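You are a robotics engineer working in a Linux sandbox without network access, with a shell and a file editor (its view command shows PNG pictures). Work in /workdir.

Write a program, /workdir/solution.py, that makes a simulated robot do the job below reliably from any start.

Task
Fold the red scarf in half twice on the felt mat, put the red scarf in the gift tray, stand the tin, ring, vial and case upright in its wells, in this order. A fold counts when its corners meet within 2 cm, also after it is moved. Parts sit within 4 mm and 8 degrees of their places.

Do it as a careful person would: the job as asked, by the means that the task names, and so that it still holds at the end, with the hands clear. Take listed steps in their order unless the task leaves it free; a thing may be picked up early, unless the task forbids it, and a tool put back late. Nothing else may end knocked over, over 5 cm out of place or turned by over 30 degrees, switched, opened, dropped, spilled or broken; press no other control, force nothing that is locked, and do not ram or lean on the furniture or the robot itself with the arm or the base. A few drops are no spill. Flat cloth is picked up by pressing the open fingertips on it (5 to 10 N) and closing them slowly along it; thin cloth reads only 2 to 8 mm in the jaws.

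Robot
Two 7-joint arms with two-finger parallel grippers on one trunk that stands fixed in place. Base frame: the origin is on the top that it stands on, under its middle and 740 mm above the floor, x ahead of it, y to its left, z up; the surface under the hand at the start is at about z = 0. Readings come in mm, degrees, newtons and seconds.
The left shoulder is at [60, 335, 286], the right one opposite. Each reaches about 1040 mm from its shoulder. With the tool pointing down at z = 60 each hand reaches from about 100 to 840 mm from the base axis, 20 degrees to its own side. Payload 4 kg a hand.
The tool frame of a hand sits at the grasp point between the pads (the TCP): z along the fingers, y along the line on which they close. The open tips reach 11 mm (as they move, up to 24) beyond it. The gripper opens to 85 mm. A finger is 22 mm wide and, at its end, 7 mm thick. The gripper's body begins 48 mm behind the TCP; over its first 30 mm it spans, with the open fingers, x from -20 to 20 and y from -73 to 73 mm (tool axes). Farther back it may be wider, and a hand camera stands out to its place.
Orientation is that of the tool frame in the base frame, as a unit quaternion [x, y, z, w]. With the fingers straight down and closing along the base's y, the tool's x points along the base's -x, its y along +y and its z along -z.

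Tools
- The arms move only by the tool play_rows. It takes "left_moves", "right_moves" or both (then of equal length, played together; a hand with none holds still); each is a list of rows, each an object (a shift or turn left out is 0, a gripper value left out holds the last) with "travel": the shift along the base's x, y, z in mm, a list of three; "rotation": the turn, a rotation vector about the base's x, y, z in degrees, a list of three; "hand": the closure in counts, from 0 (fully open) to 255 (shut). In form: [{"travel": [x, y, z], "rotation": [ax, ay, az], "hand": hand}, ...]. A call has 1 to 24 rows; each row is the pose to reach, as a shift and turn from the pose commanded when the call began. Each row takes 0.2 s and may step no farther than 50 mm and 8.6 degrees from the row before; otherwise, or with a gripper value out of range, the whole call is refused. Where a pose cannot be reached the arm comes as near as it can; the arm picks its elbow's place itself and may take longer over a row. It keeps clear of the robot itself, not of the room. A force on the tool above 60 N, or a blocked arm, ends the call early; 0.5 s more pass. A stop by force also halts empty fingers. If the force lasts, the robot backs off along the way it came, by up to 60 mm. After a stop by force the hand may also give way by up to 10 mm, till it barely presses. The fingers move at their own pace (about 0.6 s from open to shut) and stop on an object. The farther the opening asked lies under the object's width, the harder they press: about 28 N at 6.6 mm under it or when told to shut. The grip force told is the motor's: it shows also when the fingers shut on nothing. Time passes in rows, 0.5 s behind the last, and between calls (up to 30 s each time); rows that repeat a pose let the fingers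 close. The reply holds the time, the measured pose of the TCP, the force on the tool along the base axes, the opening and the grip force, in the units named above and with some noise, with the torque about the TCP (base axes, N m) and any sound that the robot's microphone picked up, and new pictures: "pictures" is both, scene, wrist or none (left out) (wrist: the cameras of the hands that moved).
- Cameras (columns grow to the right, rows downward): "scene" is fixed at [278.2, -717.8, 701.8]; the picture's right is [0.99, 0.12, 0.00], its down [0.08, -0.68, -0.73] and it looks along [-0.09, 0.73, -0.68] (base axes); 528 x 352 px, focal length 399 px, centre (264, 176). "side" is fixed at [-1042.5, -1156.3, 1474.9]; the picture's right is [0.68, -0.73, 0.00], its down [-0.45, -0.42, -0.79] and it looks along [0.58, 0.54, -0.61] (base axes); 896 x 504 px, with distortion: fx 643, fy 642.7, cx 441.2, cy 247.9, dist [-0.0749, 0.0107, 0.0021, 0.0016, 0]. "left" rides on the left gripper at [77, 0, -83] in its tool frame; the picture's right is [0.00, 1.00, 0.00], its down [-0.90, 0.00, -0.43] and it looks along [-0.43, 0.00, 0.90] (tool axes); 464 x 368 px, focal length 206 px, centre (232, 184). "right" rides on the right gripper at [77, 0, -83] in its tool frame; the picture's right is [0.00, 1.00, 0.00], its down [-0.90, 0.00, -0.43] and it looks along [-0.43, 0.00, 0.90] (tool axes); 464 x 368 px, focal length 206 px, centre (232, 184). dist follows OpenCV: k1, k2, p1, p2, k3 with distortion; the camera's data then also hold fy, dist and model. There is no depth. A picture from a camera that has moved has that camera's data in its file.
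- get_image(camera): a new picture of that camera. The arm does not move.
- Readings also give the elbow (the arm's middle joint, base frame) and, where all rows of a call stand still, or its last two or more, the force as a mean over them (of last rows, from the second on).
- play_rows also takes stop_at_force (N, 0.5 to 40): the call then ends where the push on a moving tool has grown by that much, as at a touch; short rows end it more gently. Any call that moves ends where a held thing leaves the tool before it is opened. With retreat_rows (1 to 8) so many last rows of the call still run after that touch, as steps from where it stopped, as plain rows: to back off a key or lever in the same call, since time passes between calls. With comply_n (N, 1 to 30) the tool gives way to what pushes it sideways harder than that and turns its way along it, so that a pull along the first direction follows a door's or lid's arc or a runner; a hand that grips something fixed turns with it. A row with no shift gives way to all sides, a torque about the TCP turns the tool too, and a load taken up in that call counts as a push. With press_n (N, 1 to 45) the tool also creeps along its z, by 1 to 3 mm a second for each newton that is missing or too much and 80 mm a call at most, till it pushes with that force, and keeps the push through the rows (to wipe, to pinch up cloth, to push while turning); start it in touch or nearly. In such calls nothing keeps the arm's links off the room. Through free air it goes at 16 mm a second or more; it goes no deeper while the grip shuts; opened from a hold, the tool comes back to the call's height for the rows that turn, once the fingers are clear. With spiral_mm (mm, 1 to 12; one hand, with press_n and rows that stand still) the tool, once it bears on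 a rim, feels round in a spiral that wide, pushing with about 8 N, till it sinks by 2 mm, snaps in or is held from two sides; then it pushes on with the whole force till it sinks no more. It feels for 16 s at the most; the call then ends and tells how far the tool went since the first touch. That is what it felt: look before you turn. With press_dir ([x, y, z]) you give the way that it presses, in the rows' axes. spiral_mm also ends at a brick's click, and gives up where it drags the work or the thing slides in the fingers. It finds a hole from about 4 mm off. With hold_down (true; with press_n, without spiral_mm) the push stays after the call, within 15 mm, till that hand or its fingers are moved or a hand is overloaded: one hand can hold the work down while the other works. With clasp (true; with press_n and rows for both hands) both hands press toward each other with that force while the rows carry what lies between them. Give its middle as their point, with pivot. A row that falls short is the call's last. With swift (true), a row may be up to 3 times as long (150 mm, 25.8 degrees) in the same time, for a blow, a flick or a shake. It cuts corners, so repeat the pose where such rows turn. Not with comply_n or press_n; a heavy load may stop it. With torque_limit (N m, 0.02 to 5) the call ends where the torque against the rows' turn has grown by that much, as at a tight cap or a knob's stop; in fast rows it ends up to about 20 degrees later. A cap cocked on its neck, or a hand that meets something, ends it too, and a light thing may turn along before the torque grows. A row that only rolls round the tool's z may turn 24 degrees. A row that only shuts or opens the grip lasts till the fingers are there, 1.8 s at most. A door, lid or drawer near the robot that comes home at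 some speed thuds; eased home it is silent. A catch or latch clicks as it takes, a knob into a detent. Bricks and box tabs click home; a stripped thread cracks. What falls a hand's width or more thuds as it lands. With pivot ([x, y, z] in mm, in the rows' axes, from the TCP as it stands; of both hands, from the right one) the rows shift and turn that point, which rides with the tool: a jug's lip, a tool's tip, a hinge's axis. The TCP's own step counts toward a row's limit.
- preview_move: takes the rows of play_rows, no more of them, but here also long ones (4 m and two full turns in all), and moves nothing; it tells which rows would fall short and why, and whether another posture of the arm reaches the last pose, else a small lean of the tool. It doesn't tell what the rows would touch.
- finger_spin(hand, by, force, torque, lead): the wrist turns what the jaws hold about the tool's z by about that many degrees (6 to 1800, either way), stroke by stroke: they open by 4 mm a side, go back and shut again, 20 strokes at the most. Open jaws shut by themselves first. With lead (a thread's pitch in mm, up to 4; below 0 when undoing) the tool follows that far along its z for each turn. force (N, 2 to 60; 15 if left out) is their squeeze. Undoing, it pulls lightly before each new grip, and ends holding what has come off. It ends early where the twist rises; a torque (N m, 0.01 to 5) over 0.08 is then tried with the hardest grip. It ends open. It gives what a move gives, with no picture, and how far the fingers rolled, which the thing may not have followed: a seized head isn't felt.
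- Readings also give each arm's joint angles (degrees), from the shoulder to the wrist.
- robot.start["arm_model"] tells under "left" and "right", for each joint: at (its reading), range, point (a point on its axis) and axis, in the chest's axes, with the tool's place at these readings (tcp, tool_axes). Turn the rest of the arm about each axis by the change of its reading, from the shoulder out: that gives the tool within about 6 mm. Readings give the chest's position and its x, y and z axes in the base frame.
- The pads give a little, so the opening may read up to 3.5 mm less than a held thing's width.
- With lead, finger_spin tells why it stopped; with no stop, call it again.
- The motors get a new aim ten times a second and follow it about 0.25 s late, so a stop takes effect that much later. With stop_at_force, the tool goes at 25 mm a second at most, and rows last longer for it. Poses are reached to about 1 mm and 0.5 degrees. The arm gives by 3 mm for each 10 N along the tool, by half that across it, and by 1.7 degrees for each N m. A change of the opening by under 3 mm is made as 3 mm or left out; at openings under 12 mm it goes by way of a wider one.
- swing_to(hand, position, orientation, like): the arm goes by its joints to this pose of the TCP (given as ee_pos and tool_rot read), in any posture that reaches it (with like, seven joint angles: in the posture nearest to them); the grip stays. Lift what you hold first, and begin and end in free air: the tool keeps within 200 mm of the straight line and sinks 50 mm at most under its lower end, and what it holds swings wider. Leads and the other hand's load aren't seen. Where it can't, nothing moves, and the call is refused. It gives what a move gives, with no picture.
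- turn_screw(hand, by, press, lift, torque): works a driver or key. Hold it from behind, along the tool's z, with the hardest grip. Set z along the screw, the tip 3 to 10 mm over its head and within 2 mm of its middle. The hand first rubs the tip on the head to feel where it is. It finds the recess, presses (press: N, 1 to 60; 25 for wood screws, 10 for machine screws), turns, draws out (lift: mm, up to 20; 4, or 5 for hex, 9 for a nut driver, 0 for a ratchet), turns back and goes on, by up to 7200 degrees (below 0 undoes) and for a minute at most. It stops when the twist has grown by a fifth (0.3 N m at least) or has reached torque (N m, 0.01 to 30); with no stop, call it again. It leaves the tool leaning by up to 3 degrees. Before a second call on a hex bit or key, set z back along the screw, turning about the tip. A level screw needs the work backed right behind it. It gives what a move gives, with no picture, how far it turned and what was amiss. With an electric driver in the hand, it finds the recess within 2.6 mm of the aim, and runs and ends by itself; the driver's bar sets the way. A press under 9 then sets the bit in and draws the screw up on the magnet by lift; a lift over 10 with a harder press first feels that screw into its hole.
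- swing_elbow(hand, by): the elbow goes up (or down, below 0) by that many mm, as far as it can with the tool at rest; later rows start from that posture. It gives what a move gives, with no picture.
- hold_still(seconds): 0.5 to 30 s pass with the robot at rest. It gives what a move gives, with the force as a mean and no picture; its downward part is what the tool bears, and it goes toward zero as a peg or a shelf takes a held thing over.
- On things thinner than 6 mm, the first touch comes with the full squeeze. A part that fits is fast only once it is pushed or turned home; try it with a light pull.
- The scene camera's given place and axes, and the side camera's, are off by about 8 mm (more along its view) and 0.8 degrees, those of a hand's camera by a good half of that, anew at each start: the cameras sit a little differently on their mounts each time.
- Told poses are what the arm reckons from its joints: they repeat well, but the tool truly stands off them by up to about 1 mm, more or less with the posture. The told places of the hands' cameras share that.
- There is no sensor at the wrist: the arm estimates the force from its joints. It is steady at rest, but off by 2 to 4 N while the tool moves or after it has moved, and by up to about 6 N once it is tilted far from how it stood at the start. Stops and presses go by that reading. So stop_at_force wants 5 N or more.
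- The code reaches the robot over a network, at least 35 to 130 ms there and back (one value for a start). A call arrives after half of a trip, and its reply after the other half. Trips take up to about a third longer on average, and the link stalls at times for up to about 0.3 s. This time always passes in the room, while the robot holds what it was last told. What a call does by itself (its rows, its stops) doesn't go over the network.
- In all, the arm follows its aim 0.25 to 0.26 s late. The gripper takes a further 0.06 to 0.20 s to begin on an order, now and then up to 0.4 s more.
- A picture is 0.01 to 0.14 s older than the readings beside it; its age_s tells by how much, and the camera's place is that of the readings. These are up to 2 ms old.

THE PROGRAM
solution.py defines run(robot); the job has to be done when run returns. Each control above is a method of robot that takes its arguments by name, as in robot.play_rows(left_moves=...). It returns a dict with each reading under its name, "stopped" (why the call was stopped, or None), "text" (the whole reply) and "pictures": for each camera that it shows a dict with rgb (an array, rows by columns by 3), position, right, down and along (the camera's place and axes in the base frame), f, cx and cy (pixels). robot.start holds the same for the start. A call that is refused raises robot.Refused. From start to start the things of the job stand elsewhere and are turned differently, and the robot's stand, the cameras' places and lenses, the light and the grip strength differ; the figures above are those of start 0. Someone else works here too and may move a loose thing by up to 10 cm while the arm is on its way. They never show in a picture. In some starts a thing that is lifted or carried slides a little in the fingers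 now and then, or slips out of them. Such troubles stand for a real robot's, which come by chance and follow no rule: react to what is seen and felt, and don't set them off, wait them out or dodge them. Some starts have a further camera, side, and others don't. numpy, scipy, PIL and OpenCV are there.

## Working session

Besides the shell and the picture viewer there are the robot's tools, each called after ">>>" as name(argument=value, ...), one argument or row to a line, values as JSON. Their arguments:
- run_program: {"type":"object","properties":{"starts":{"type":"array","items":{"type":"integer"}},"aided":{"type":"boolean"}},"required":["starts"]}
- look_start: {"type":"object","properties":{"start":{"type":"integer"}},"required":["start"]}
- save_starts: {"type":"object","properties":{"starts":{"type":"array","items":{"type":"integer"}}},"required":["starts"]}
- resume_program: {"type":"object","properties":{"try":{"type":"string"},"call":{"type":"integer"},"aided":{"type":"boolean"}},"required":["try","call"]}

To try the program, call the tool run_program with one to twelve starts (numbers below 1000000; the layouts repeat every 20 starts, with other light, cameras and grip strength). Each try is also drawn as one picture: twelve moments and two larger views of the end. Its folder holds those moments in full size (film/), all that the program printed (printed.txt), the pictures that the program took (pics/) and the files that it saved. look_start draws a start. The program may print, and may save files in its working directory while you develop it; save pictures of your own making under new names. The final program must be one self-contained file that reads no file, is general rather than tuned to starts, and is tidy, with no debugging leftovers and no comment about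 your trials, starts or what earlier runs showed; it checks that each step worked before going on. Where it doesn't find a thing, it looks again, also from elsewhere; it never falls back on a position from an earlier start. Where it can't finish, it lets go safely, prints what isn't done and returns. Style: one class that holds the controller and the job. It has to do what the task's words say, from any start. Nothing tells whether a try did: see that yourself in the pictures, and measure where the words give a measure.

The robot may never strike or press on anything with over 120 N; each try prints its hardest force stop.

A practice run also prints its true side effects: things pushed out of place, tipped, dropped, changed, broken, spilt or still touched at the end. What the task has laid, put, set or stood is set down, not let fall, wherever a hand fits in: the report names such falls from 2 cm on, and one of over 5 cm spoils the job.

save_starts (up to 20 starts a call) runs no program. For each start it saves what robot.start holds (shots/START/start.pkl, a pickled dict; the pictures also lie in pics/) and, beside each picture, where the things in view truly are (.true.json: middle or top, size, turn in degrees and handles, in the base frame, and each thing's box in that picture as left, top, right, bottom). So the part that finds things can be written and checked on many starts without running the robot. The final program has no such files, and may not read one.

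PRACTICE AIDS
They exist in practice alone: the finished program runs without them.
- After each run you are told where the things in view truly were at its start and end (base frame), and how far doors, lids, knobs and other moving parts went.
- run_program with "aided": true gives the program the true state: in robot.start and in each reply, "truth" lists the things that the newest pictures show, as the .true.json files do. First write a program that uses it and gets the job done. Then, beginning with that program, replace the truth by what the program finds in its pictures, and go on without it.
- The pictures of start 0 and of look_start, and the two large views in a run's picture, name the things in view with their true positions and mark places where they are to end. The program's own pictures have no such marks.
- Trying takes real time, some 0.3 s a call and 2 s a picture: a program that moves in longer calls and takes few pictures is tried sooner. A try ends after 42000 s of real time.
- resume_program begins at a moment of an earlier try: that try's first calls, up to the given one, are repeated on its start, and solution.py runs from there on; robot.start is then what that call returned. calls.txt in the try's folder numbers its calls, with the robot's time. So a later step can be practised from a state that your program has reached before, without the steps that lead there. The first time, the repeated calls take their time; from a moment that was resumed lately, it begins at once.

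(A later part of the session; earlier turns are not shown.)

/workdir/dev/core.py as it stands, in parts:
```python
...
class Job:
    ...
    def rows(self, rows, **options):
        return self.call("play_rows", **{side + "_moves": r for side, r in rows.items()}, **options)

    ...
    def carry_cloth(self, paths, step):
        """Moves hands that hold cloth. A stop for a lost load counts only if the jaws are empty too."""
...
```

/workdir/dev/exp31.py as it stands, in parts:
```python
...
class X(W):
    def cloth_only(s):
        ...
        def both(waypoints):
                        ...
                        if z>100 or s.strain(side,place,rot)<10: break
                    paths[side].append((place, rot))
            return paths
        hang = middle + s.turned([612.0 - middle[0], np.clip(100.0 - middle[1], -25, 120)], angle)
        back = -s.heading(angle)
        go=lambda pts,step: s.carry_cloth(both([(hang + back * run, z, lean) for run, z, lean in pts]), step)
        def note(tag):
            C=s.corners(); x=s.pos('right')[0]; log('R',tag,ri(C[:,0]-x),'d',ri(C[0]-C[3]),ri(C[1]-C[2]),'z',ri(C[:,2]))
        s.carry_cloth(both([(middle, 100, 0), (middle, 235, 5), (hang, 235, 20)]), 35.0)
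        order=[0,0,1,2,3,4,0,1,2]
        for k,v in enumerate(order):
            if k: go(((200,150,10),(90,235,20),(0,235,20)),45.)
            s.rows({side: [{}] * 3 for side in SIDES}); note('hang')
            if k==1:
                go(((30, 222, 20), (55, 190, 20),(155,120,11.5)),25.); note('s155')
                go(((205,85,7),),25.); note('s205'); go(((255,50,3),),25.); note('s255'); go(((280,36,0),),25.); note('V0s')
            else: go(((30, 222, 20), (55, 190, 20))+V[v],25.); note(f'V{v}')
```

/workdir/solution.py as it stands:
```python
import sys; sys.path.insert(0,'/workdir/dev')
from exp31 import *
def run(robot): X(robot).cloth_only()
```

>>> run_program(
  starts=[382,385,391,384,383,387,338,329,324,323,322,390],
  aided=true,
)

```text
start 382: the program ran to its end; ended at 164 s after 69 calls; force stops 0; side effects: neckerchief is still touched; picture: runs/223_start382/film.png
truly, at the start (base frame, mm): red scarf middle [400.0, 153.0, 3.0], its own corners [[220.0, 333.0, 3.0], [220.0, -27.0, 3.0], [580.0, -27.0, 3.0], [580.0, 333.0, 3.0]], 100% lying open; felt mat top [460.0, 173.0, 3.0], turned 90.0 degrees; gift tray top [292.0, -238.0, 4.0], turned 90.0 degrees; hair pin tin middle [545.0, -533.0, 13.0], turned -57.0 degrees; wooden scarf ring middle [162.0, -542.0, 13.0], turned -142.0 degrees; glitter vial middle [369.0, -502.0, 21.0], turned 82.0 degrees; brooch case middle [301.0, -531.0, 15.0], turned -171.0 degrees; bare hair stick middle [232.0, -647.0, 22.0], turned -90.0 degrees; bare hair stick middle [232.0, -685.0, 22.0], turned -90.0 degrees; small wicker basket middle [531.0, -291.0, 20.0], turned -88.0 degrees; bare hair stick middle [232.0, -723.0, 22.0], turned -90.0 degrees; stick rest middle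 [210.0, -685.0, 11.0], turned -90.0 degrees; gift tray middle [292.0, -278.0, 15.0], turned -90.0 degrees; hair stick pattern card middle [619.0, -845.0, 133.0], turned -90.0 degrees; pearl bead middle [260.0, -830.0, 11.0], turned -90.0 degrees
truly, at the end (base frame, mm): red scarf middle [403.0, 124.0, 7.0], its own corners [[494.0, 299.0, 5.0], [475.0, -58.0, 3.0], [481.0, -57.0, 3.0], [493.0, 301.0, 8.0]], 47% lying open; felt mat top [460.0, 173.0, 3.0], turned 90.0 degrees; gift tray top [292.0, -238.0, 4.0], turned 90.0 degrees; hair pin tin middle [545.0, -533.0, 13.0], turned -57.0 degrees; wooden scarf ring middle [162.0, -542.0, 13.0], turned -142.0 degrees; glitter vial middle [369.0, -502.0, 21.0], turned 82.0 degrees; brooch case middle [301.0, -531.0, 15.0], turned -171.0 degrees; folded teal t-shirt middle [345.0, 568.0, 31.0], turned -89.0 degrees; gift tray middle [292.0, -278.0, 15.0], turned -90.0 degrees; folded teal t-shirt middle [355.0, 572.0, 10.0], turned -91.0 degrees; small wicker basket middle [531.0, -291.0, 20.0], turned -88.0 degrees

start 385: the program ran to its end; ended at 166 s after 69 calls; force stops 0; side effects: neckerchief is still touched; picture: runs/223_start385/film.png
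truly, at the start (base frame, mm): red scarf middle [400.0, 353.0, 3.0], its own corners [[220.0, 533.0, 3.0], [220.0, 173.0, 3.0], [580.0, 173.0, 3.0], [580.0, 533.0, 3.0]], 100% lying open; felt mat top [460.0, 373.0, 3.0], turned 90.0 degrees; gift tray top [292.0, -37.0, 4.0], turned 90.0 degrees; hair pin tin middle [571.0, -369.0, 13.0], turned -5.0 degrees; wooden scarf ring middle [125.0, -100.0, 13.0], turned -146.0 degrees; glitter vial middle [258.0, -361.0, 21.0], turned -35.0 degrees; brooch case middle [419.0, -350.0, 15.0], turned 14.0 degrees; small wicker basket middle [527.0, -110.0, 20.0], turned -92.0 degrees; gift tray middle [292.0, -77.0, 15.0], turned -90.0 degrees; bare hair stick middle [232.0, -446.0, 22.0], turned -90.0 degrees; bare hair stick middle [232.0, -484.0, 22.0], turned -90.0 degrees
truly, at the end (base frame, mm): red scarf middle [405.0, 325.0, 7.0], its own corners [[489.0, 506.0, 3.0], [487.0, 146.0, 3.0], [485.0, 141.0, 4.0], [493.0, 501.0, 4.0]], 48% lying open; felt mat top [460.0, 373.0, 3.0], turned 90.0 degrees; gift tray top [292.0, -37.0, 4.0], turned 90.0 degrees; hair pin tin middle [571.0, -369.0, 13.0], turned -5.0 degrees; wooden scarf ring middle [125.0, -100.0, 13.0], turned -146.0 degrees; glitter vial middle [258.0, -361.0, 21.0], turned -35.0 degrees; brooch case middle [419.0, -350.0, 15.0], turned 14.0 degrees; folded teal t-shirt middle [345.0, 768.0, 31.0], turned -89.0 degrees; gift tray middle [292.0, -77.0, 15.0], turned -90.0 degrees; folded teal t-shirt middle [355.0, 772.0, 10.0], turned -91.0 degrees; small wicker basket middle [527.0, -110.0, 20.0], turned -92.0 degrees

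start 391: the program ran to its end; ended at 160 s after 68 calls; force stops 0; side effects: neckerchief is still touched; picture: runs/223_start391/film.png
truly, at the start (base frame, mm): red scarf middle [400.0, 53.0, 3.0], its own corners [[220.0, 233.0, 3.0], [220.0, -127.0, 3.0], [580.0, -127.0, 3.0], [580.0, 233.0, 3.0]], 100% lying open; felt mat top [460.0, 73.0, 3.0], turned 90.0 degrees; gift tray top [292.0, -338.0, 4.0], turned 90.0 degrees; hair pin tin middle [388.0, -616.0, 13.0], turned -72.0 degrees; wooden scarf ring middle [167.0, -580.0, 13.0], turned 93.0 degrees; glitter vial middle [100.0, -637.0, 21.0], turned 35.0 degrees; brooch case middle [512.0, -626.0, 15.0], turned 39.0 degrees; bare hair stick middle [232.0, -747.0, 22.0], turned -90.0 degrees; bare hair stick middle [232.0, -785.0, 22.0], turned -90.0 degrees; stick rest middle [210.0, -785.0, 11.0], turned -90.0 degrees; bare hair stick middle [232.0, -823.0, 22.0], turned -90.0 degrees; spacer bead middle [160.0, -930.0, 8.0], turned -90.0 degrees; pearl bead middle [210.0, -930.0, 11.0], turned -90.0 degrees; pearl bead middle [260.0, -930.0, 11.0], turned -90.0 degrees; gift tray middle [292.0, -378.0, 15.0], turned -90.0 degrees; small wicker basket middle [522.0, -392.0, 20.0], turned -99.0 degrees
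truly, at the end (base frame, mm): red scarf middle [404.0, 101.0, 7.0], its own corners [[479.0, 283.0, 3.0], [493.0, -68.0, 3.0], [493.0, -79.0, 4.0], [493.0, 278.0, 3.0]], 48% lying open; felt mat top [460.0, 73.0, 3.0], turned 90.0 degrees; gift tray top [292.0, -338.0, 4.0], turned 90.0 degrees; hair pin tin middle [388.0, -616.0, 13.0], turned -72.0 degrees; wooden scarf ring middle [167.0, -580.0, 13.0], turned 93.0 degrees; glitter vial middle [100.0, -637.0, 21.0], turned 35.0 degrees; brooch case middle [512.0, -626.0, 15.0], turned 39.0 degrees; folded teal t-shirt middle [345.0, 468.0, 31.0], turned -89.0 degrees; folded teal t-shirt middle [355.0, 472.0, 10.0], turned -91.0 degrees; gift tray middle [292.0, -378.0, 15.0], turned -90.0 degrees; small wicker basket middle [522.0, -392.0, 20.0], turned -99.0 degrees; wicker basket middle [645.0, 542.0, 45.0], turned -90.0 degrees; teal t-shirt middle [648.0, 552.0, 40.0], its own corners (two of the hem, then the upper outer ends) [[569.0, 547.0, 9.0], [641.0, 556.0, 9.0], [697.0, 453.0, 9.0], [593.0, 629.0, 9.0]], the middle of its top edge [732.0, 529.0, 13.0], 20% lying open

start 384: the program ran to its end; ended at 160 s after 68 calls; force stops 0; side effects: neckerchief is still touched; picture: runs/223_start384/film.png
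truly, at the start (base frame, mm): red scarf middle [400.0, 53.0, 3.0], its own corners [[220.0, 233.0, 3.0], [220.0, -127.0, 3.0], [580.0, -127.0, 3.0], [580.0, 233.0, 3.0]], 100% lying open; felt mat top [460.0, 73.0, 3.0], turned 90.0 degrees; gift tray top [292.0, -337.0, 4.0], turned 90.0 degrees; hair pin tin middle [566.0, -609.0, 13.0], turned 148.0 degrees; wooden scarf ring middle [144.0, -638.0, 13.0], turned 179.0 degrees; glitter vial middle [202.0, -559.0, 21.0], turned -104.0 degrees; brooch case middle [487.0, -625.0, 15.0], turned 161.0 degrees; bare hair stick middle [232.0, -784.0, 22.0], turned -90.0 degrees; bare hair stick middle [232.0, -746.0, 22.0], turned -90.0 degrees; bare hair stick middle [232.0, -822.0, 22.0], turned -90.0 degrees; stick rest middle [210.0, -785.0, 11.0], turned -90.0 degrees; pearl bead middle [210.0, -930.0, 11.0], turned -90.0 degrees; pearl bead middle [260.0, -930.0, 11.0], turned -90.0 degrees; spacer bead middle [160.0, -930.0, 8.0], turned -90.0 degrees; bead tray middle [210.0, -1030.0, 5.0], turned -90.0 degrees
truly, at the end (base frame, mm): red scarf middle [407.0, 99.0, 7.0], its own corners [[494.0, 279.0, 4.0], [491.0, -81.0, 8.0], [462.0, -81.0, 4.0], [463.0, 279.0, 4.0]], 48% lying open; felt mat top [460.0, 73.0, 3.0], turned 90.0 degrees; gift tray top [292.0, -337.0, 4.0], turned 90.0 degrees; hair pin tin middle [566.0, -609.0, 13.0], turned 148.0 degrees; wooden scarf ring middle [144.0, -638.0, 13.0], turned 179.0 degrees; glitter vial middle [202.0, -559.0, 21.0], turned -104.0 degrees; brooch case middle [487.0, -625.0, 15.0], turned 161.0 degrees; folded teal t-shirt middle [345.0, 468.0, 31.0], turned -89.0 degrees; folded teal t-shirt middle [355.0, 472.0, 10.0], turned -91.0 degrees; gift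 tray middle [292.0, -377.0, 15.0], turned -90.0 degrees; small wicker basket middle [498.0, -390.0, 20.0], turned -91.0 degrees; wicker basket middle [645.0, 543.0, 45.0], turned -90.0 degrees; teal t-shirt middle [648.0, 552.0, 40.0], its own corners (two of the hem, then the upper outer ends) [[569.0, 547.0, 9.0], [641.0, 556.0, 9.0], [697.0, 454.0, 9.0], [593.0, 629.0, 9.0]], the middle of its top edge [732.0, 530.0, 13.0], 20% lying open

start 383: the program ran to its end; ended at 167 s after 69 calls; force stops 0; side effects: neckerchief is still touched; picture: runs/223_start383/film.png
truly, at the start (base frame, mm): red scarf middle [400.0, 353.0, 3.0], its own corners [[220.0, 533.0, 3.0], [220.0, 173.0, 3.0], [580.0, 173.0, 3.0], [580.0, 533.0, 3.0]], 100% lying open; felt mat top [460.0, 373.0, 3.0], turned 90.0 degrees; gift tray top [292.0, -38.0, 4.0], turned 90.0 degrees; hair pin tin middle [21.0, -241.0, 13.0], turned 1.0 degrees; wooden scarf ring middle [322.0, -288.0, 13.0], turned 91.0 degrees; glitter vial middle [374.0, -270.0, 21.0], turned -58.0 degrees; brooch case middle [108.0, -138.0, 15.0], turned 102.0 degrees; small wicker basket middle [523.0, -125.0, 20.0], turned -90.0 degrees; gift tray middle [292.0, -78.0, 15.0], turned -90.0 degrees; bare hair stick middle [232.0, -447.0, 22.0], turned -90.0 degrees; bare hair stick middle [232.0, -485.0, 22.0], turned -90.0 degrees; stick rest middle [210.0, -485.0, 11.0], turned -90.0 degrees; bare hair stick middle [232.0, -523.0, 22.0], turned -90.0 degrees; hair stick pattern card middle [619.0, -645.0, 133.0], turned -90.0 degrees
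truly, at the end (base frame, mm): red scarf middle [404.0, 327.0, 8.0], its own corners [[490.0, 508.0, 3.0], [486.0, 150.0, 14.0], [462.0, 149.0, 4.0], [493.0, 502.0, 4.0]], 47% lying open; felt mat top [460.0, 373.0, 3.0], turned 90.0 degrees; gift tray top [292.0, -38.0, 4.0], turned 90.0 degrees; hair pin tin middle [21.0, -241.0, 13.0], turned 1.0 degrees; wooden scarf ring middle [322.0, -288.0, 13.0], turned 91.0 degrees; glitter vial middle [374.0, -270.0, 21.0], turned -58.0 degrees; brooch case middle [108.0, -138.0, 15.0], turned 102.0 degrees; folded teal t-shirt middle [345.0, 768.0, 31.0], turned -89.0 degrees; gift tray middle [292.0, -78.0, 15.0], turned -90.0 degrees; folded teal t-shirt middle [355.0, 772.0, 10.0], turned -91.0 degrees; small wicker basket middle [523.0, -125.0, 20.0], turned -90.0 degrees

start 387: the program ran to its end; ended at 171 s after 69 calls; force stops 0; side effects: neckerchief is still touched; picture: runs/223_start387/film.png
truly, at the start (base frame, mm): red scarf middle [400.0, 353.0, 3.0], its own corners [[220.0, 533.0, 3.0], [220.0, 173.0, 3.0], [580.0, 173.0, 3.0], [580.0, 533.0, 3.0]], 100% lying open; felt mat top [460.0, 373.0, 3.0], turned 90.0 degrees; gift tray top [292.0, -37.0, 4.0], turned 90.0 degrees; hair pin tin middle [210.0, -329.0, 13.0], turned -32.0 degrees; wooden scarf ring middle [321.0, -326.0, 13.0], turned -25.0 degrees; glitter vial middle [134.0, -225.0, 21.0], turned 160.0 degrees; brooch case middle [548.0, -322.0, 15.0], turned -35.0 degrees; small wicker basket middle [529.0, -102.0, 20.0], turned -93.0 degrees; gift tray middle [292.0, -77.0, 15.0], turned -90.0 degrees; bare hair stick middle [232.0, -446.0, 22.0], turned -90.0 degrees; bare hair stick middle [232.0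, -484.0, 22.0], turned -90.0 degrees; stick rest middle [210.0, -485.0, 11.0], turned -90.0 degrees; bare hair stick middle [232.0, -522.0, 22.0], turned -90.0 degrees; hair stick pattern card middle [619.0, -645.0, 133.0], turned -90.0 degrees
truly, at the end (base frame, mm): red scarf middle [402.0, 323.0, 7.0], its own corners [[491.0, 500.0, 3.0], [475.0, 141.0, 3.0], [478.0, 140.0, 3.0], [491.0, 500.0, 3.0]], 46% lying open; felt mat top [460.0, 373.0, 3.0], turned 90.0 degrees; gift tray top [292.0, -37.0, 4.0], turned 90.0 degrees; hair pin tin middle [210.0, -329.0, 13.0], turned -32.0 degrees; wooden scarf ring middle [321.0, -326.0, 13.0], turned -25.0 degrees; glitter vial middle [134.0, -225.0, 21.0], turned 160.0 degrees; brooch case middle [548.0, -322.0, 15.0], turned -35.0 degrees; folded teal t-shirt middle [345.0, 768.0, 31.0], turned -89.0 degrees; gift tray middle [292.0, -77.0, 15.0], turned -90.0 degrees; folded teal t-shirt middle [355.0, 772.0, 10.0], turned -91.0 degrees; small wicker basket middle [529.0, -102.0, 20.0], turned -93.0 degrees

start 338: the program ran to its end; ended at 165 s after 69 calls; force stops 0; side effects: neckerchief is still touched; picture: runs/223_start338/film.png
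truly, at the start (base frame, mm): red scarf middle [350.0, 353.0, 3.0], its own corners [[170.0, 533.0, 3.0], [170.0, 173.0, 3.0], [530.0, 173.0, 3.0], [530.0, 533.0, 3.0]], 100% lying open; felt mat top [410.0, 373.0, 3.0], turned 90.0 degrees; gift tray top [242.0, -37.0, 4.0], turned 90.0 degrees; hair pin tin middle [373.0, -303.0, 13.0], turned -97.0 degrees; wooden scarf ring middle [189.0, -349.0, 13.0], turned 143.0 degrees; glitter vial middle [449.0, -348.0, 21.0], turned 24.0 degrees; brooch case middle [179.0, -275.0, 15.0], turned -66.0 degrees; small wicker basket middle [482.0, -85.0, 20.0], turned -90.0 degrees; hair stick pattern card middle [569.0, -645.0, 133.0], turned -90.0 degrees; gift tray middle [242.0, -77.0, 15.0], turned -90.0 degrees; bare hair stick middle [182.0, -446.0, 22.0], turned -90.0 degrees
truly, at the end (base frame, mm): red scarf middle [400.0, 325.0, 8.0], its own corners [[489.0, 500.0, 6.0], [473.0, 147.0, 11.0], [482.0, 146.0, 23.0], [468.0, 502.0, 4.0]], 46% lying open; felt mat top [410.0, 373.0, 3.0], turned 90.0 degrees; gift tray top [242.0, -37.0, 4.0], turned 90.0 degrees; hair pin tin middle [373.0, -303.0, 13.0], turned -97.0 degrees; wooden scarf ring middle [189.0, -349.0, 13.0], turned 143.0 degrees; glitter vial middle [449.0, -348.0, 21.0], turned 24.0 degrees; brooch case middle [179.0, -275.0, 15.0], turned -66.0 degrees; folded teal t-shirt middle [295.0, 768.0, 31.0], turned -89.0 degrees; folded teal t-shirt middle [305.0, 772.0, 10.0], turned -91.0 degrees; gift tray middle [242.0, -77.0, 15.0], turned -90.0 degrees; small wicker basket middle [482.0, -85.0, 20.0], turned -90.0 degrees; wicker basket middle [595.0, 843.0, 45.0], turned -90.0 degrees; teal t-shirt middle [598.0, 852.0, 40.0], its own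 corners (two of the hem, then the upper outer ends) [[519.0, 847.0, 9.0], [591.0, 856.0, 9.0], [647.0, 754.0, 9.0], [543.0, 929.0, 9.0]], the middle of its top edge [682.0, 830.0, 13.0], 20% lying open

start 329: the program ran to its end; ended at 164 s after 69 calls; force stops 0; side effects: neckerchief is still touched; picture: runs/223_start329/film.png
truly, at the start (base frame, mm): red scarf middle [350.0, -97.0, 3.0], its own corners [[170.0, 83.0, 3.0], [170.0, -277.0, 3.0], [530.0, -277.0, 3.0], [530.0, 83.0, 3.0]], 100% lying open; felt mat top [410.0, -77.0, 3.0], turned 90.0 degrees; gift tray top [242.0, -487.0, 4.0], turned 90.0 degrees; hair pin tin middle [11.0, -748.0, 13.0], turned 102.0 degrees; wooden scarf ring middle [230.0, -786.0, 13.0], turned 177.0 degrees; glitter vial middle [86.0, -677.0, 21.0], turned -39.0 degrees; brooch case middle [464.0, -746.0, 15.0], turned -91.0 degrees; small wicker basket middle [462.0, -536.0, 20.0], turned -96.0 degrees; gift tray middle [242.0, -527.0, 15.0], turned -90.0 degrees; folded teal t-shirt middle [295.0, 318.0, 31.0], turned -89.0 degrees; folded teal t-shirt middle [305.0, 322.0, 10.0], turned -91.0 degrees
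truly, at the end (base frame, mm): red scarf middle [399.0, 24.0, 7.0], its own corners [[478.0, 205.0, 3.0], [484.0, -155.0, 3.0], [486.0, -154.0, 4.0], [478.0, 205.0, 4.0]], 47% lying open; felt mat top [410.0, -77.0, 3.0], turned 90.0 degrees; gift tray top [242.0, -487.0, 4.0], turned 90.0 degrees; hair pin tin middle [11.0, -748.0, 13.0], turned 102.0 degrees; wooden scarf ring middle [230.0, -786.0, 13.0], turned 177.0 degrees; glitter vial middle [86.0, -677.0, 21.0], turned -39.0 degrees; brooch case middle [464.0, -746.0, 15.0], turned -91.0 degrees; folded teal t-shirt middle [295.0, 318.0, 31.0], turned -89.0 degrees; folded teal t-shirt middle [305.0, 322.0, 10.0], turned -91.0 degrees; wicker basket middle [595.0, 393.0, 45.0], turned -90.0 degrees; teal t-shirt middle [598.0, 402.0, 40.0], its own corners (two of the hem, then the upper outer ends) [[519.0, 397.0, 9.0], [591.0, 406.0, 9.0], [647.0, 304.0, 9.0], [543.0, 479.0, 9.0]], the middle of its top edge [682.0, 380.0, 13.0], 20% lying open; small wicker basket middle [462.0, -536.0, 20.0], turned -96.0 degrees; gift tray middle [242.0, -527.0, 15.0], turned -90.0 degrees

start 324: the program ran to its end; ended at 152 s after 68 calls; force stops 0; side effects: neckerchief is still touched; picture: runs/223_start324/film.png
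truly, at the start (base frame, mm): red scarf middle [400.0, 53.0, 3.0], its own corners [[220.0, 233.0, 3.0], [220.0, -127.0, 3.0], [580.0, -127.0, 3.0], [580.0, 233.0, 3.0]], 100% lying open; felt mat top [460.0, 73.0, 3.0], turned 90.0 degrees; gift tray top [292.0, -338.0, 4.0], turned 90.0 degrees; hair pin tin middle [565.0, -610.0, 13.0], turned 148.0 degrees; wooden scarf ring middle [143.0, -638.0, 13.0], turned 179.0 degrees; glitter vial middle [202.0, -559.0, 21.0], turned -104.0 degrees; brooch case middle [487.0, -625.0, 15.0], turned 161.0 degrees; bare hair stick middle [232.0, -785.0, 22.0], turned -90.0 degrees; bare hair stick middle [232.0, -747.0, 22.0], turned -90.0 degrees; bare hair stick middle [232.0, -823.0, 22.0], turned -90.0 degrees; stick rest middle [210.0, -785.0, 11.0], turned -90.0 degrees; pearl bead middle [210.0, -930.0, 11.0], turned -90.0 degrees; pearl bead middle [260.0, -930.0, 11.0], turned -90.0 degrees; spacer bead middle [160.0, -930.0, 8.0], turned -90.0 degrees; bead tray middle [210.0, -1030.0, 5.0], turned -90.0 degrees
truly, at the end (base frame, mm): red scarf middle [404.0, 98.0, 7.0], its own corners [[490.0, 276.0, 3.0], [482.0, -80.0, 3.0], [488.0, -82.0, 3.0], [482.0, 277.0, 3.0]], 48% lying open; felt mat top [460.0, 73.0, 3.0], turned 90.0 degrees; gift tray top [292.0, -338.0, 4.0], turned 90.0 degrees; hair pin tin middle [565.0, -610.0, 13.0], turned 148.0 degrees; wooden scarf ring middle [143.0, -638.0, 13.0], turned 179.0 degrees; glitter vial middle [202.0, -559.0, 21.0], turned -104.0 degrees; brooch case middle [487.0, -625.0, 15.0], turned 161.0 degrees; folded teal t-shirt middle [345.0, 468.0, 31.0], turned -89.0 degrees; folded teal t-shirt middle [355.0, 472.0, 10.0], turned -91.0 degrees; gift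 tray middle [292.0, -378.0, 15.0], turned -90.0 degrees; small wicker basket middle [498.0, -391.0, 20.0], turned -91.0 degrees; wicker basket middle [645.0, 542.0, 45.0], turned -90.0 degrees; teal t-shirt middle [648.0, 552.0, 40.0], its own corners (two of the hem, then the upper outer ends) [[569.0, 547.0, 9.0], [641.0, 556.0, 9.0], [697.0, 453.0, 9.0], [593.0, 629.0, 9.0]], the middle of its top edge [732.0, 529.0, 13.0], 20% lying open

start 323: the program ran to its end; ended at 170 s after 68 calls; force stops 0; side effects: neckerchief is still touched; picture: runs/223_start323/film.png
truly, at the start (base frame, mm): red scarf middle [400.0, 353.0, 3.0], its own corners [[220.0, 533.0, 3.0], [220.0, 173.0, 3.0], [580.0, 173.0, 3.0], [580.0, 533.0, 3.0]], 100% lying open; felt mat top [460.0, 373.0, 3.0], turned 90.0 degrees; gift tray top [292.0, -37.0, 4.0], turned 90.0 degrees; hair pin tin middle [21.0, -241.0, 13.0], turned 1.0 degrees; wooden scarf ring middle [322.0, -288.0, 13.0], turned 91.0 degrees; glitter vial middle [374.0, -270.0, 21.0], turned -58.0 degrees; brooch case middle [108.0, -138.0, 15.0], turned 102.0 degrees; small wicker basket middle [523.0, -125.0, 20.0], turned -90.0 degrees; gift tray middle [292.0, -77.0, 15.0], turned -90.0 degrees
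truly, at the end (base frame, mm): red scarf middle [402.0, 325.0, 7.0], its own corners [[490.0, 501.0, 5.0], [475.0, 144.0, 3.0], [485.0, 143.0, 3.0], [493.0, 501.0, 8.0]], 47% lying open; felt mat top [460.0, 373.0, 3.0], turned 90.0 degrees; gift tray top [292.0, -37.0, 4.0], turned 90.0 degrees; hair pin tin middle [21.0, -241.0, 13.0], turned 1.0 degrees; wooden scarf ring middle [322.0, -288.0, 13.0], turned 91.0 degrees; glitter vial middle [374.0, -270.0, 21.0], turned -58.0 degrees; brooch case middle [108.0, -138.0, 15.0], turned 102.0 degrees; folded teal t-shirt middle [345.0, 768.0, 31.0], turned -89.0 degrees; gift tray middle [292.0, -77.0, 15.0], turned -90.0 degrees; folded teal t-shirt middle [355.0, 772.0, 10.0], turned -91.0 degrees; small wicker basket middle [523.0, -125.0, 20.0], turned -90.0 degrees

start 322: the program ran to its end; ended at 167 s after 68 calls; force stops 0; side effects: neckerchief is still touched; picture: runs/223_start322/film.png
truly, at the start (base frame, mm): red scarf middle [400.0, 153.0, 3.0], its own corners [[220.0, 333.0, 3.0], [220.0, -27.0, 3.0], [580.0, -27.0, 3.0], [580.0, 333.0, 3.0]], 100% lying open; felt mat top [460.0, 173.0, 3.0], turned 90.0 degrees; gift tray top [292.0, -238.0, 4.0], turned 90.0 degrees; hair pin tin middle [545.0, -533.0, 13.0], turned -57.0 degrees; wooden scarf ring middle [162.0, -542.0, 13.0], turned -142.0 degrees; glitter vial middle [369.0, -502.0, 21.0], turned 82.0 degrees; brooch case middle [301.0, -531.0, 15.0], turned -171.0 degrees; bare hair stick middle [232.0, -647.0, 22.0], turned -90.0 degrees; bare hair stick middle [232.0, -685.0, 22.0], turned -90.0 degrees; small wicker basket middle [531.0, -291.0, 20.0], turned -88.0 degrees; bare hair stick middle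 [232.0, -723.0, 22.0], turned -90.0 degrees; stick rest middle [210.0, -685.0, 11.0], turned -90.0 degrees; gift tray middle [292.0, -278.0, 15.0], turned -90.0 degrees; hair stick pattern card middle [619.0, -845.0, 133.0], turned -90.0 degrees; pearl bead middle [260.0, -830.0, 11.0], turned -90.0 degrees
truly, at the end (base frame, mm): red scarf middle [402.0, 132.0, 7.0], its own corners [[478.0, 316.0, 3.0], [491.0, -43.0, 3.0], [491.0, -46.0, 5.0], [479.0, 314.0, 3.0]], 47% lying open; felt mat top [460.0, 173.0, 3.0], turned 90.0 degrees; gift tray top [292.0, -238.0, 4.0], turned 90.0 degrees; hair pin tin middle [545.0, -533.0, 13.0], turned -57.0 degrees; wooden scarf ring middle [162.0, -542.0, 13.0], turned -142.0 degrees; glitter vial middle [369.0, -502.0, 21.0], turned 82.0 degrees; brooch case middle [301.0, -531.0, 15.0], turned -171.0 degrees; folded teal t-shirt middle [345.0, 568.0, 31.0], turned -89.0 degrees; gift tray middle [292.0, -278.0, 15.0], turned -90.0 degrees; folded teal t-shirt middle [355.0, 572.0, 10.0], turned -91.0 degrees; small wicker basket middle [531.0, -291.0, 20.0], turned -88.0 degrees

start 390: the program ran to its end; ended at 175 s after 68 calls; force stops 0; side effects: neckerchief is still touched; picture: runs/223_start390/film.png
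truly, at the start (base frame, mm): red scarf middle [400.0, 353.0, 3.0], its own corners [[220.0, 533.0, 3.0], [220.0, 173.0, 3.0], [580.0, 173.0, 3.0], [580.0, 533.0, 3.0]], 100% lying open; felt mat top [460.0, 373.0, 3.0], turned 90.0 degrees; gift tray top [292.0, -37.0, 4.0], turned 90.0 degrees; hair pin tin middle [593.0, -300.0, 13.0], turned 20.0 degrees; wooden scarf ring middle [355.0, -286.0, 13.0], turned 100.0 degrees; glitter vial middle [115.0, -228.0, 21.0], turned -153.0 degrees; brooch case middle [450.0, -291.0, 15.0], turned 18.0 degrees; small wicker basket middle [512.0, -85.0, 20.0], turned -89.0 degrees; gift tray middle [292.0, -77.0, 15.0], turned -90.0 degrees
truly, at the end (base frame, mm): red scarf middle [402.0, 326.0, 7.0], its own corners [[491.0, 502.0, 3.0], [476.0, 145.0, 3.0], [457.0, 146.0, 4.0], [492.0, 502.0, 3.0]], 46% lying open; felt mat top [460.0, 373.0, 3.0], turned 90.0 degrees; gift tray top [292.0, -37.0, 4.0], turned 90.0 degrees; hair pin tin middle [593.0, -300.0, 13.0], turned 20.0 degrees; wooden scarf ring middle [355.0, -286.0, 13.0], turned 100.0 degrees; glitter vial middle [115.0, -228.0, 21.0], turned -153.0 degrees; brooch case middle [450.0, -291.0, 15.0], turned 18.0 degrees; folded teal t-shirt middle [345.0, 768.0, 31.0], turned -89.0 degrees; gift tray middle [292.0, -77.0, 15.0], turned -90.0 degrees; folded teal t-shirt middle [355.0, 772.0, 10.0], turned -91.0 degrees; small wicker basket middle [512.0, -85.0, 20.0], turned -89.0 degrees
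```

```bash
cd /workdir; for d in runs/223_start*; do echo "${d#runs/223_start} $(grep '^R \(V\|s[0-9]\)' $d/log.txt | awk '{printf "%s%s ", $2, $3}')"; done; grep '^R \(V\|s[0-9]\|hang\)' runs/223_start382/log.txt runs/223_start338/log.txt -h
```

```text
322 V0[152,163,164,158] s155[108,99,104,111] s205[132,144,142,135] s255[150,160,160,153] V0s[151,160,162,157] V1[158,168,168,161] V2[147,159,159,151] V3[152,161,162,155] V4[148,161,161,153] V0[148,161,161,152] V1[157,167,167,157] V2[145,158,158,146] 
323 V0[160,146,156,164] s155[113,85,99,117] s205[142,130,138,145] s255[159,145,155,162] V0s[160,146,157,163] V1[166,153,162,168] V2[158,142,152,160] V3[160,146,155,163] V4[160,144,154,163] V0[160,144,154,163] V1[166,152,161,168] V2[158,143,153,161] 
324 V0[158,153,160,160] s155[106,86,98,106] s205[142,136,139,141] s255[159,152,157,159] V0s[159,155,160,161] V1[165,162,167,167] V2[158,153,158,160] V3[160,154,160,158] V4[160,154,160,160] V0[159,152,158,156] V1[167,160,165,165] V2[158,150,156,150] 
329 V0[148,154,156,151] s155[98,108,111,98] s205[131,136,139,131] s255[146,154,156,145] V0s[148,154,156,148] V1[155,161,162,156] V2[146,153,155,146] V3[148,155,156,149] V4[147,155,156,148] V0[148,155,157,149] V1[154,162,162,155] V2[146,152,154,146] 
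338 V0[160,145,156,161] s155[110,92,108,112] s205[140,129,140,143] s255[157,144,155,158] V0s[158,145,156,159] V1[164,149,162,165] V2[158,141,155,157] V3[160,140,156,156] V4[159,145,155,147] V0[159,145,156,142] V1[165,150,159,144] V2[158,142,151,137] 
382 V0[163,154,160,162] s155[119,108,114,118] s205[144,130,136,143] s255[162,146,154,162] V0s[163,147,157,162] V1[169,153,163,168] V2[162,144,153,162] V3[164,145,155,163] V4[163,145,155,162] V0[164,145,153,163] V1[170,152,158,168] V2[162,143,149,161] 
383 V0[162,159,160,164] s155[116,99,107,123] s205[141,127,136,145] s255[160,145,154,163] V0s[160,147,156,163] V1[169,167,163,170] V2[160,156,143,163] V3[163,158,141,165] V4[162,154,129,164] V0[160,155,129,162] V1[167,164,140,169] V2[158,155,130,161] 
384 V0[165,162,164,163] s155[116,115,111,112] s205[147,144,140,143] s255[163,160,156,160] V0s[164,162,158,160] V1[170,168,162,168] V2[161,160,155,158] V3[164,161,134,162] V4[163,161,134,151] V0[164,161,132,134] V1[169,168,139,138] V2[162,160,130,132] 
385 V0[159,157,157,164] s155[114,110,109,117] s205[141,140,139,144] s255[157,157,155,162] V0s[159,157,156,163] V1[164,165,164,169] V2[157,156,155,161] V3[159,159,158,164] V4[159,157,156,164] V0[159,157,156,163] V1[166,165,163,170] V2[158,156,154,162] 
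387 V0[160,152,154,154] s155[107,106,108,108] s205[140,135,137,137] s255[158,144,148,153] V0s[160,147,153,154] V1[166,155,158,160] V2[157,143,148,153] V3[160,143,147,155] V4[161,144,149,156] V0[159,143,146,157] V1[166,151,153,166] V2[158,142,144,158] 
390 V0[162,146,159,163] s155[98,108,114,104] s205[143,131,139,145] s255[159,145,155,161] V0s[162,146,157,163] V1[166,154,164,168] V2[160,145,153,162] V3[160,146,129,162] V4[160,145,127,162] V0[160,146,128,162] V1[166,153,134,168] V2[159,144,125,160] 
391 V0[148,162,162,160] s155[104,115,118,114] s205[133,145,146,143] s255[148,161,162,158] V0s[148,162,163,160] V1[156,170,170,166] V2[148,162,162,159] V3[149,163,163,163] V4[148,162,162,162] V0[149,163,163,163] V1[156,169,169,170] V2[147,161,161,161] 
R hang [13,21,31,21] d [-8,-1,-4] [-10,-1,-1] z [43,46,47,47]
R V0 [163,154,160,162] d [1,-1,0] [-6,-1,-1] z [3,3,4,3]
R hang [23,16,24,23] d [0,0,-4] [-8,1,-2] z [47,52,54,51]
R s155 [119,108,114,118] d [1,-2,0] [-6,-1,-1] z [3,3,4,3]
R s205 [144,130,136,143] d [1,-2,0] [-6,-2,-1] z [3,3,4,3]
R s255 [162,146,154,162] d [0,-2,0] [-8,-2,-1] z [3,3,4,3]
R V0s [163,147,157,162] d [1,-3,0] [-10,-3,-1] z [3,3,4,3]
R hang [13,-5,26,20] d [-7,0,-4] [-31,1,-2] z [46,54,56,50]
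R V1 [169,153,163,168] d [1,-2,0] [-10,-2,-1] z [3,3,4,3]
R hang [19,-2,26,24] d [-5,-1,-4] [-28,2,1] z [46,58,57,50]
R V2 [162,144,153,162] d [0,-2,-1] [-9,-1,0] z [3,3,3,4]
R hang [18,-15,21,18] d [0,-1,-4] [-36,5,6] z [46,64,58,50]
R V3 [164,145,155,163] d [1,-2,0] [-10,-1,0] z [3,3,3,3]
R hang [-4,2,18,9] d [-13,0,-4] [-16,2,7] z [45,65,58,49]
R V4 [163,145,155,162] d [1,-2,-1] [-10,-2,0] z [3,3,3,4]
R hang [-7,-10,20,17] d [-24,-1,-4] [-30,2,7] z [46,66,59,50]
R V0 [164,145,153,163] d [1,-2,-4] [-8,-2,0] z [4,3,3,8]
R hang [14,-10,12,22] d [-8,-1,-5] [-22,2,3] z [46,68,65,51]
R V1 [170,152,158,168] d [2,-2,-5] [-6,-1,0] z [4,3,3,9]
R hang [28,-6,10,28] d [1,-1,-4] [-16,2,0] z [48,69,69,52]
R V2 [162,143,149,161] d [1,-2,-3] [-6,-1,0] z [5,3,3,8]
R hang [10,4,8,10] d [-1,2,-1] [-4,3,-5] z [49,44,49,50]
R V0 [160,145,156,161] d [-1,-1,-1] [-11,-1,-1] z [3,3,4,4]
R hang [2,-7,13,8] d [-6,2,-6] [-20,2,1] z [52,55,54,58]
R s155 [110,92,108,112] d [-3,-2,0] [-17,0,-5] z [3,6,11,3]
R s205 [140,129,140,143] d [-3,-2,1] [-11,-1,-3] z [4,7,10,3]
R s255 [157,144,155,158] d [-1,-2,0] [-11,-1,-3] z [10,7,10,10]
R V0s [158,145,156,159] d [-1,-2,-1] [-11,0,-3] z [14,7,10,15]
R hang [10,-12,24,10] d [0,1,-6] [-37,3,4] z [54,59,55,60]
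R V1 [164,149,162,165] d [-1,-2,-1] [-13,3,-5] z [14,13,18,15]
R hang [7,12,14,10] d [-3,1,-7] [-2,5,8] z [54,63,55,61]
R V2 [158,141,155,157] d [1,-4,-1] [-14,2,-4] z [3,10,14,4]
R hang [17,20,26,15] d [2,0,-10] [-6,4,10] z [53,64,54,63]
R V3 [160,140,156,156] d [4,-3,0] [-16,3,-5] z [6,14,19,6]
R hang [14,12,13,10] d [4,-1,-13] [-1,3,10] z [52,65,55,65]
R V4 [159,145,155,147] d [12,-1,0] [-10,4,-2] z [4,7,9,4]
R hang [12,4,8,10] d [2,-1,-12] [-4,4,7] z [54,62,55,66]
R V0 [159,145,156,142] d [17,-2,-1] [-11,3,0] z [3,6,6,4]
R hang [17,10,16,11] d [6,0,-18] [-6,3,7] z [53,63,56,71]
R V1 [165,150,159,144] d [21,-2,2] [-9,1,-11] z [6,11,22,4]
R hang [18,12,22,12] d [6,0,-18] [-10,4,6] z [54,62,56,72]
R V2 [158,142,151,137] d [21,-2,2] [-9,1,-12] z [6,11,23,4]
```

```bash
cd /workdir && python3 - <<'E'
s=open('dev/exp31.py').read()
a=s.index("        s.carry_cloth(both([(middle, 100, 0)")
s=s[:a]+'''        s.carry_cloth(both([(middle, 100, 0), (middle, 235, 5), (hang, 235, 28)]), 35.0)
        H=((0,203,28),(100,179,28),(160,146,20),(215,96,11),(258,50,3),(280,36,0))
        O=((30, 222, 20), (55, 190, 20),(255,50,3),(280,36,0))
        for k,(tag,path) in enumerate((('H',H),('H',H),('H',H),('O',O),('O',O))):
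            if k: go(((215,120,10),(150,190,20),(90,235,20),(0,235,28 if tag=='H' else 20)),45.)
            s.rows({side: [{}] * 4 for side in SIDES}); note('hang')
            go(path,25.); note('V'+tag)
            if k in (0,4): s.rows({side: [{}] for side in SIDES},pictures='wrist')
'''
open('dev/exp32.py','w').write(s)
E
sed -i 's/exp31/exp32/' solution.py
```

```text
(no output)
```

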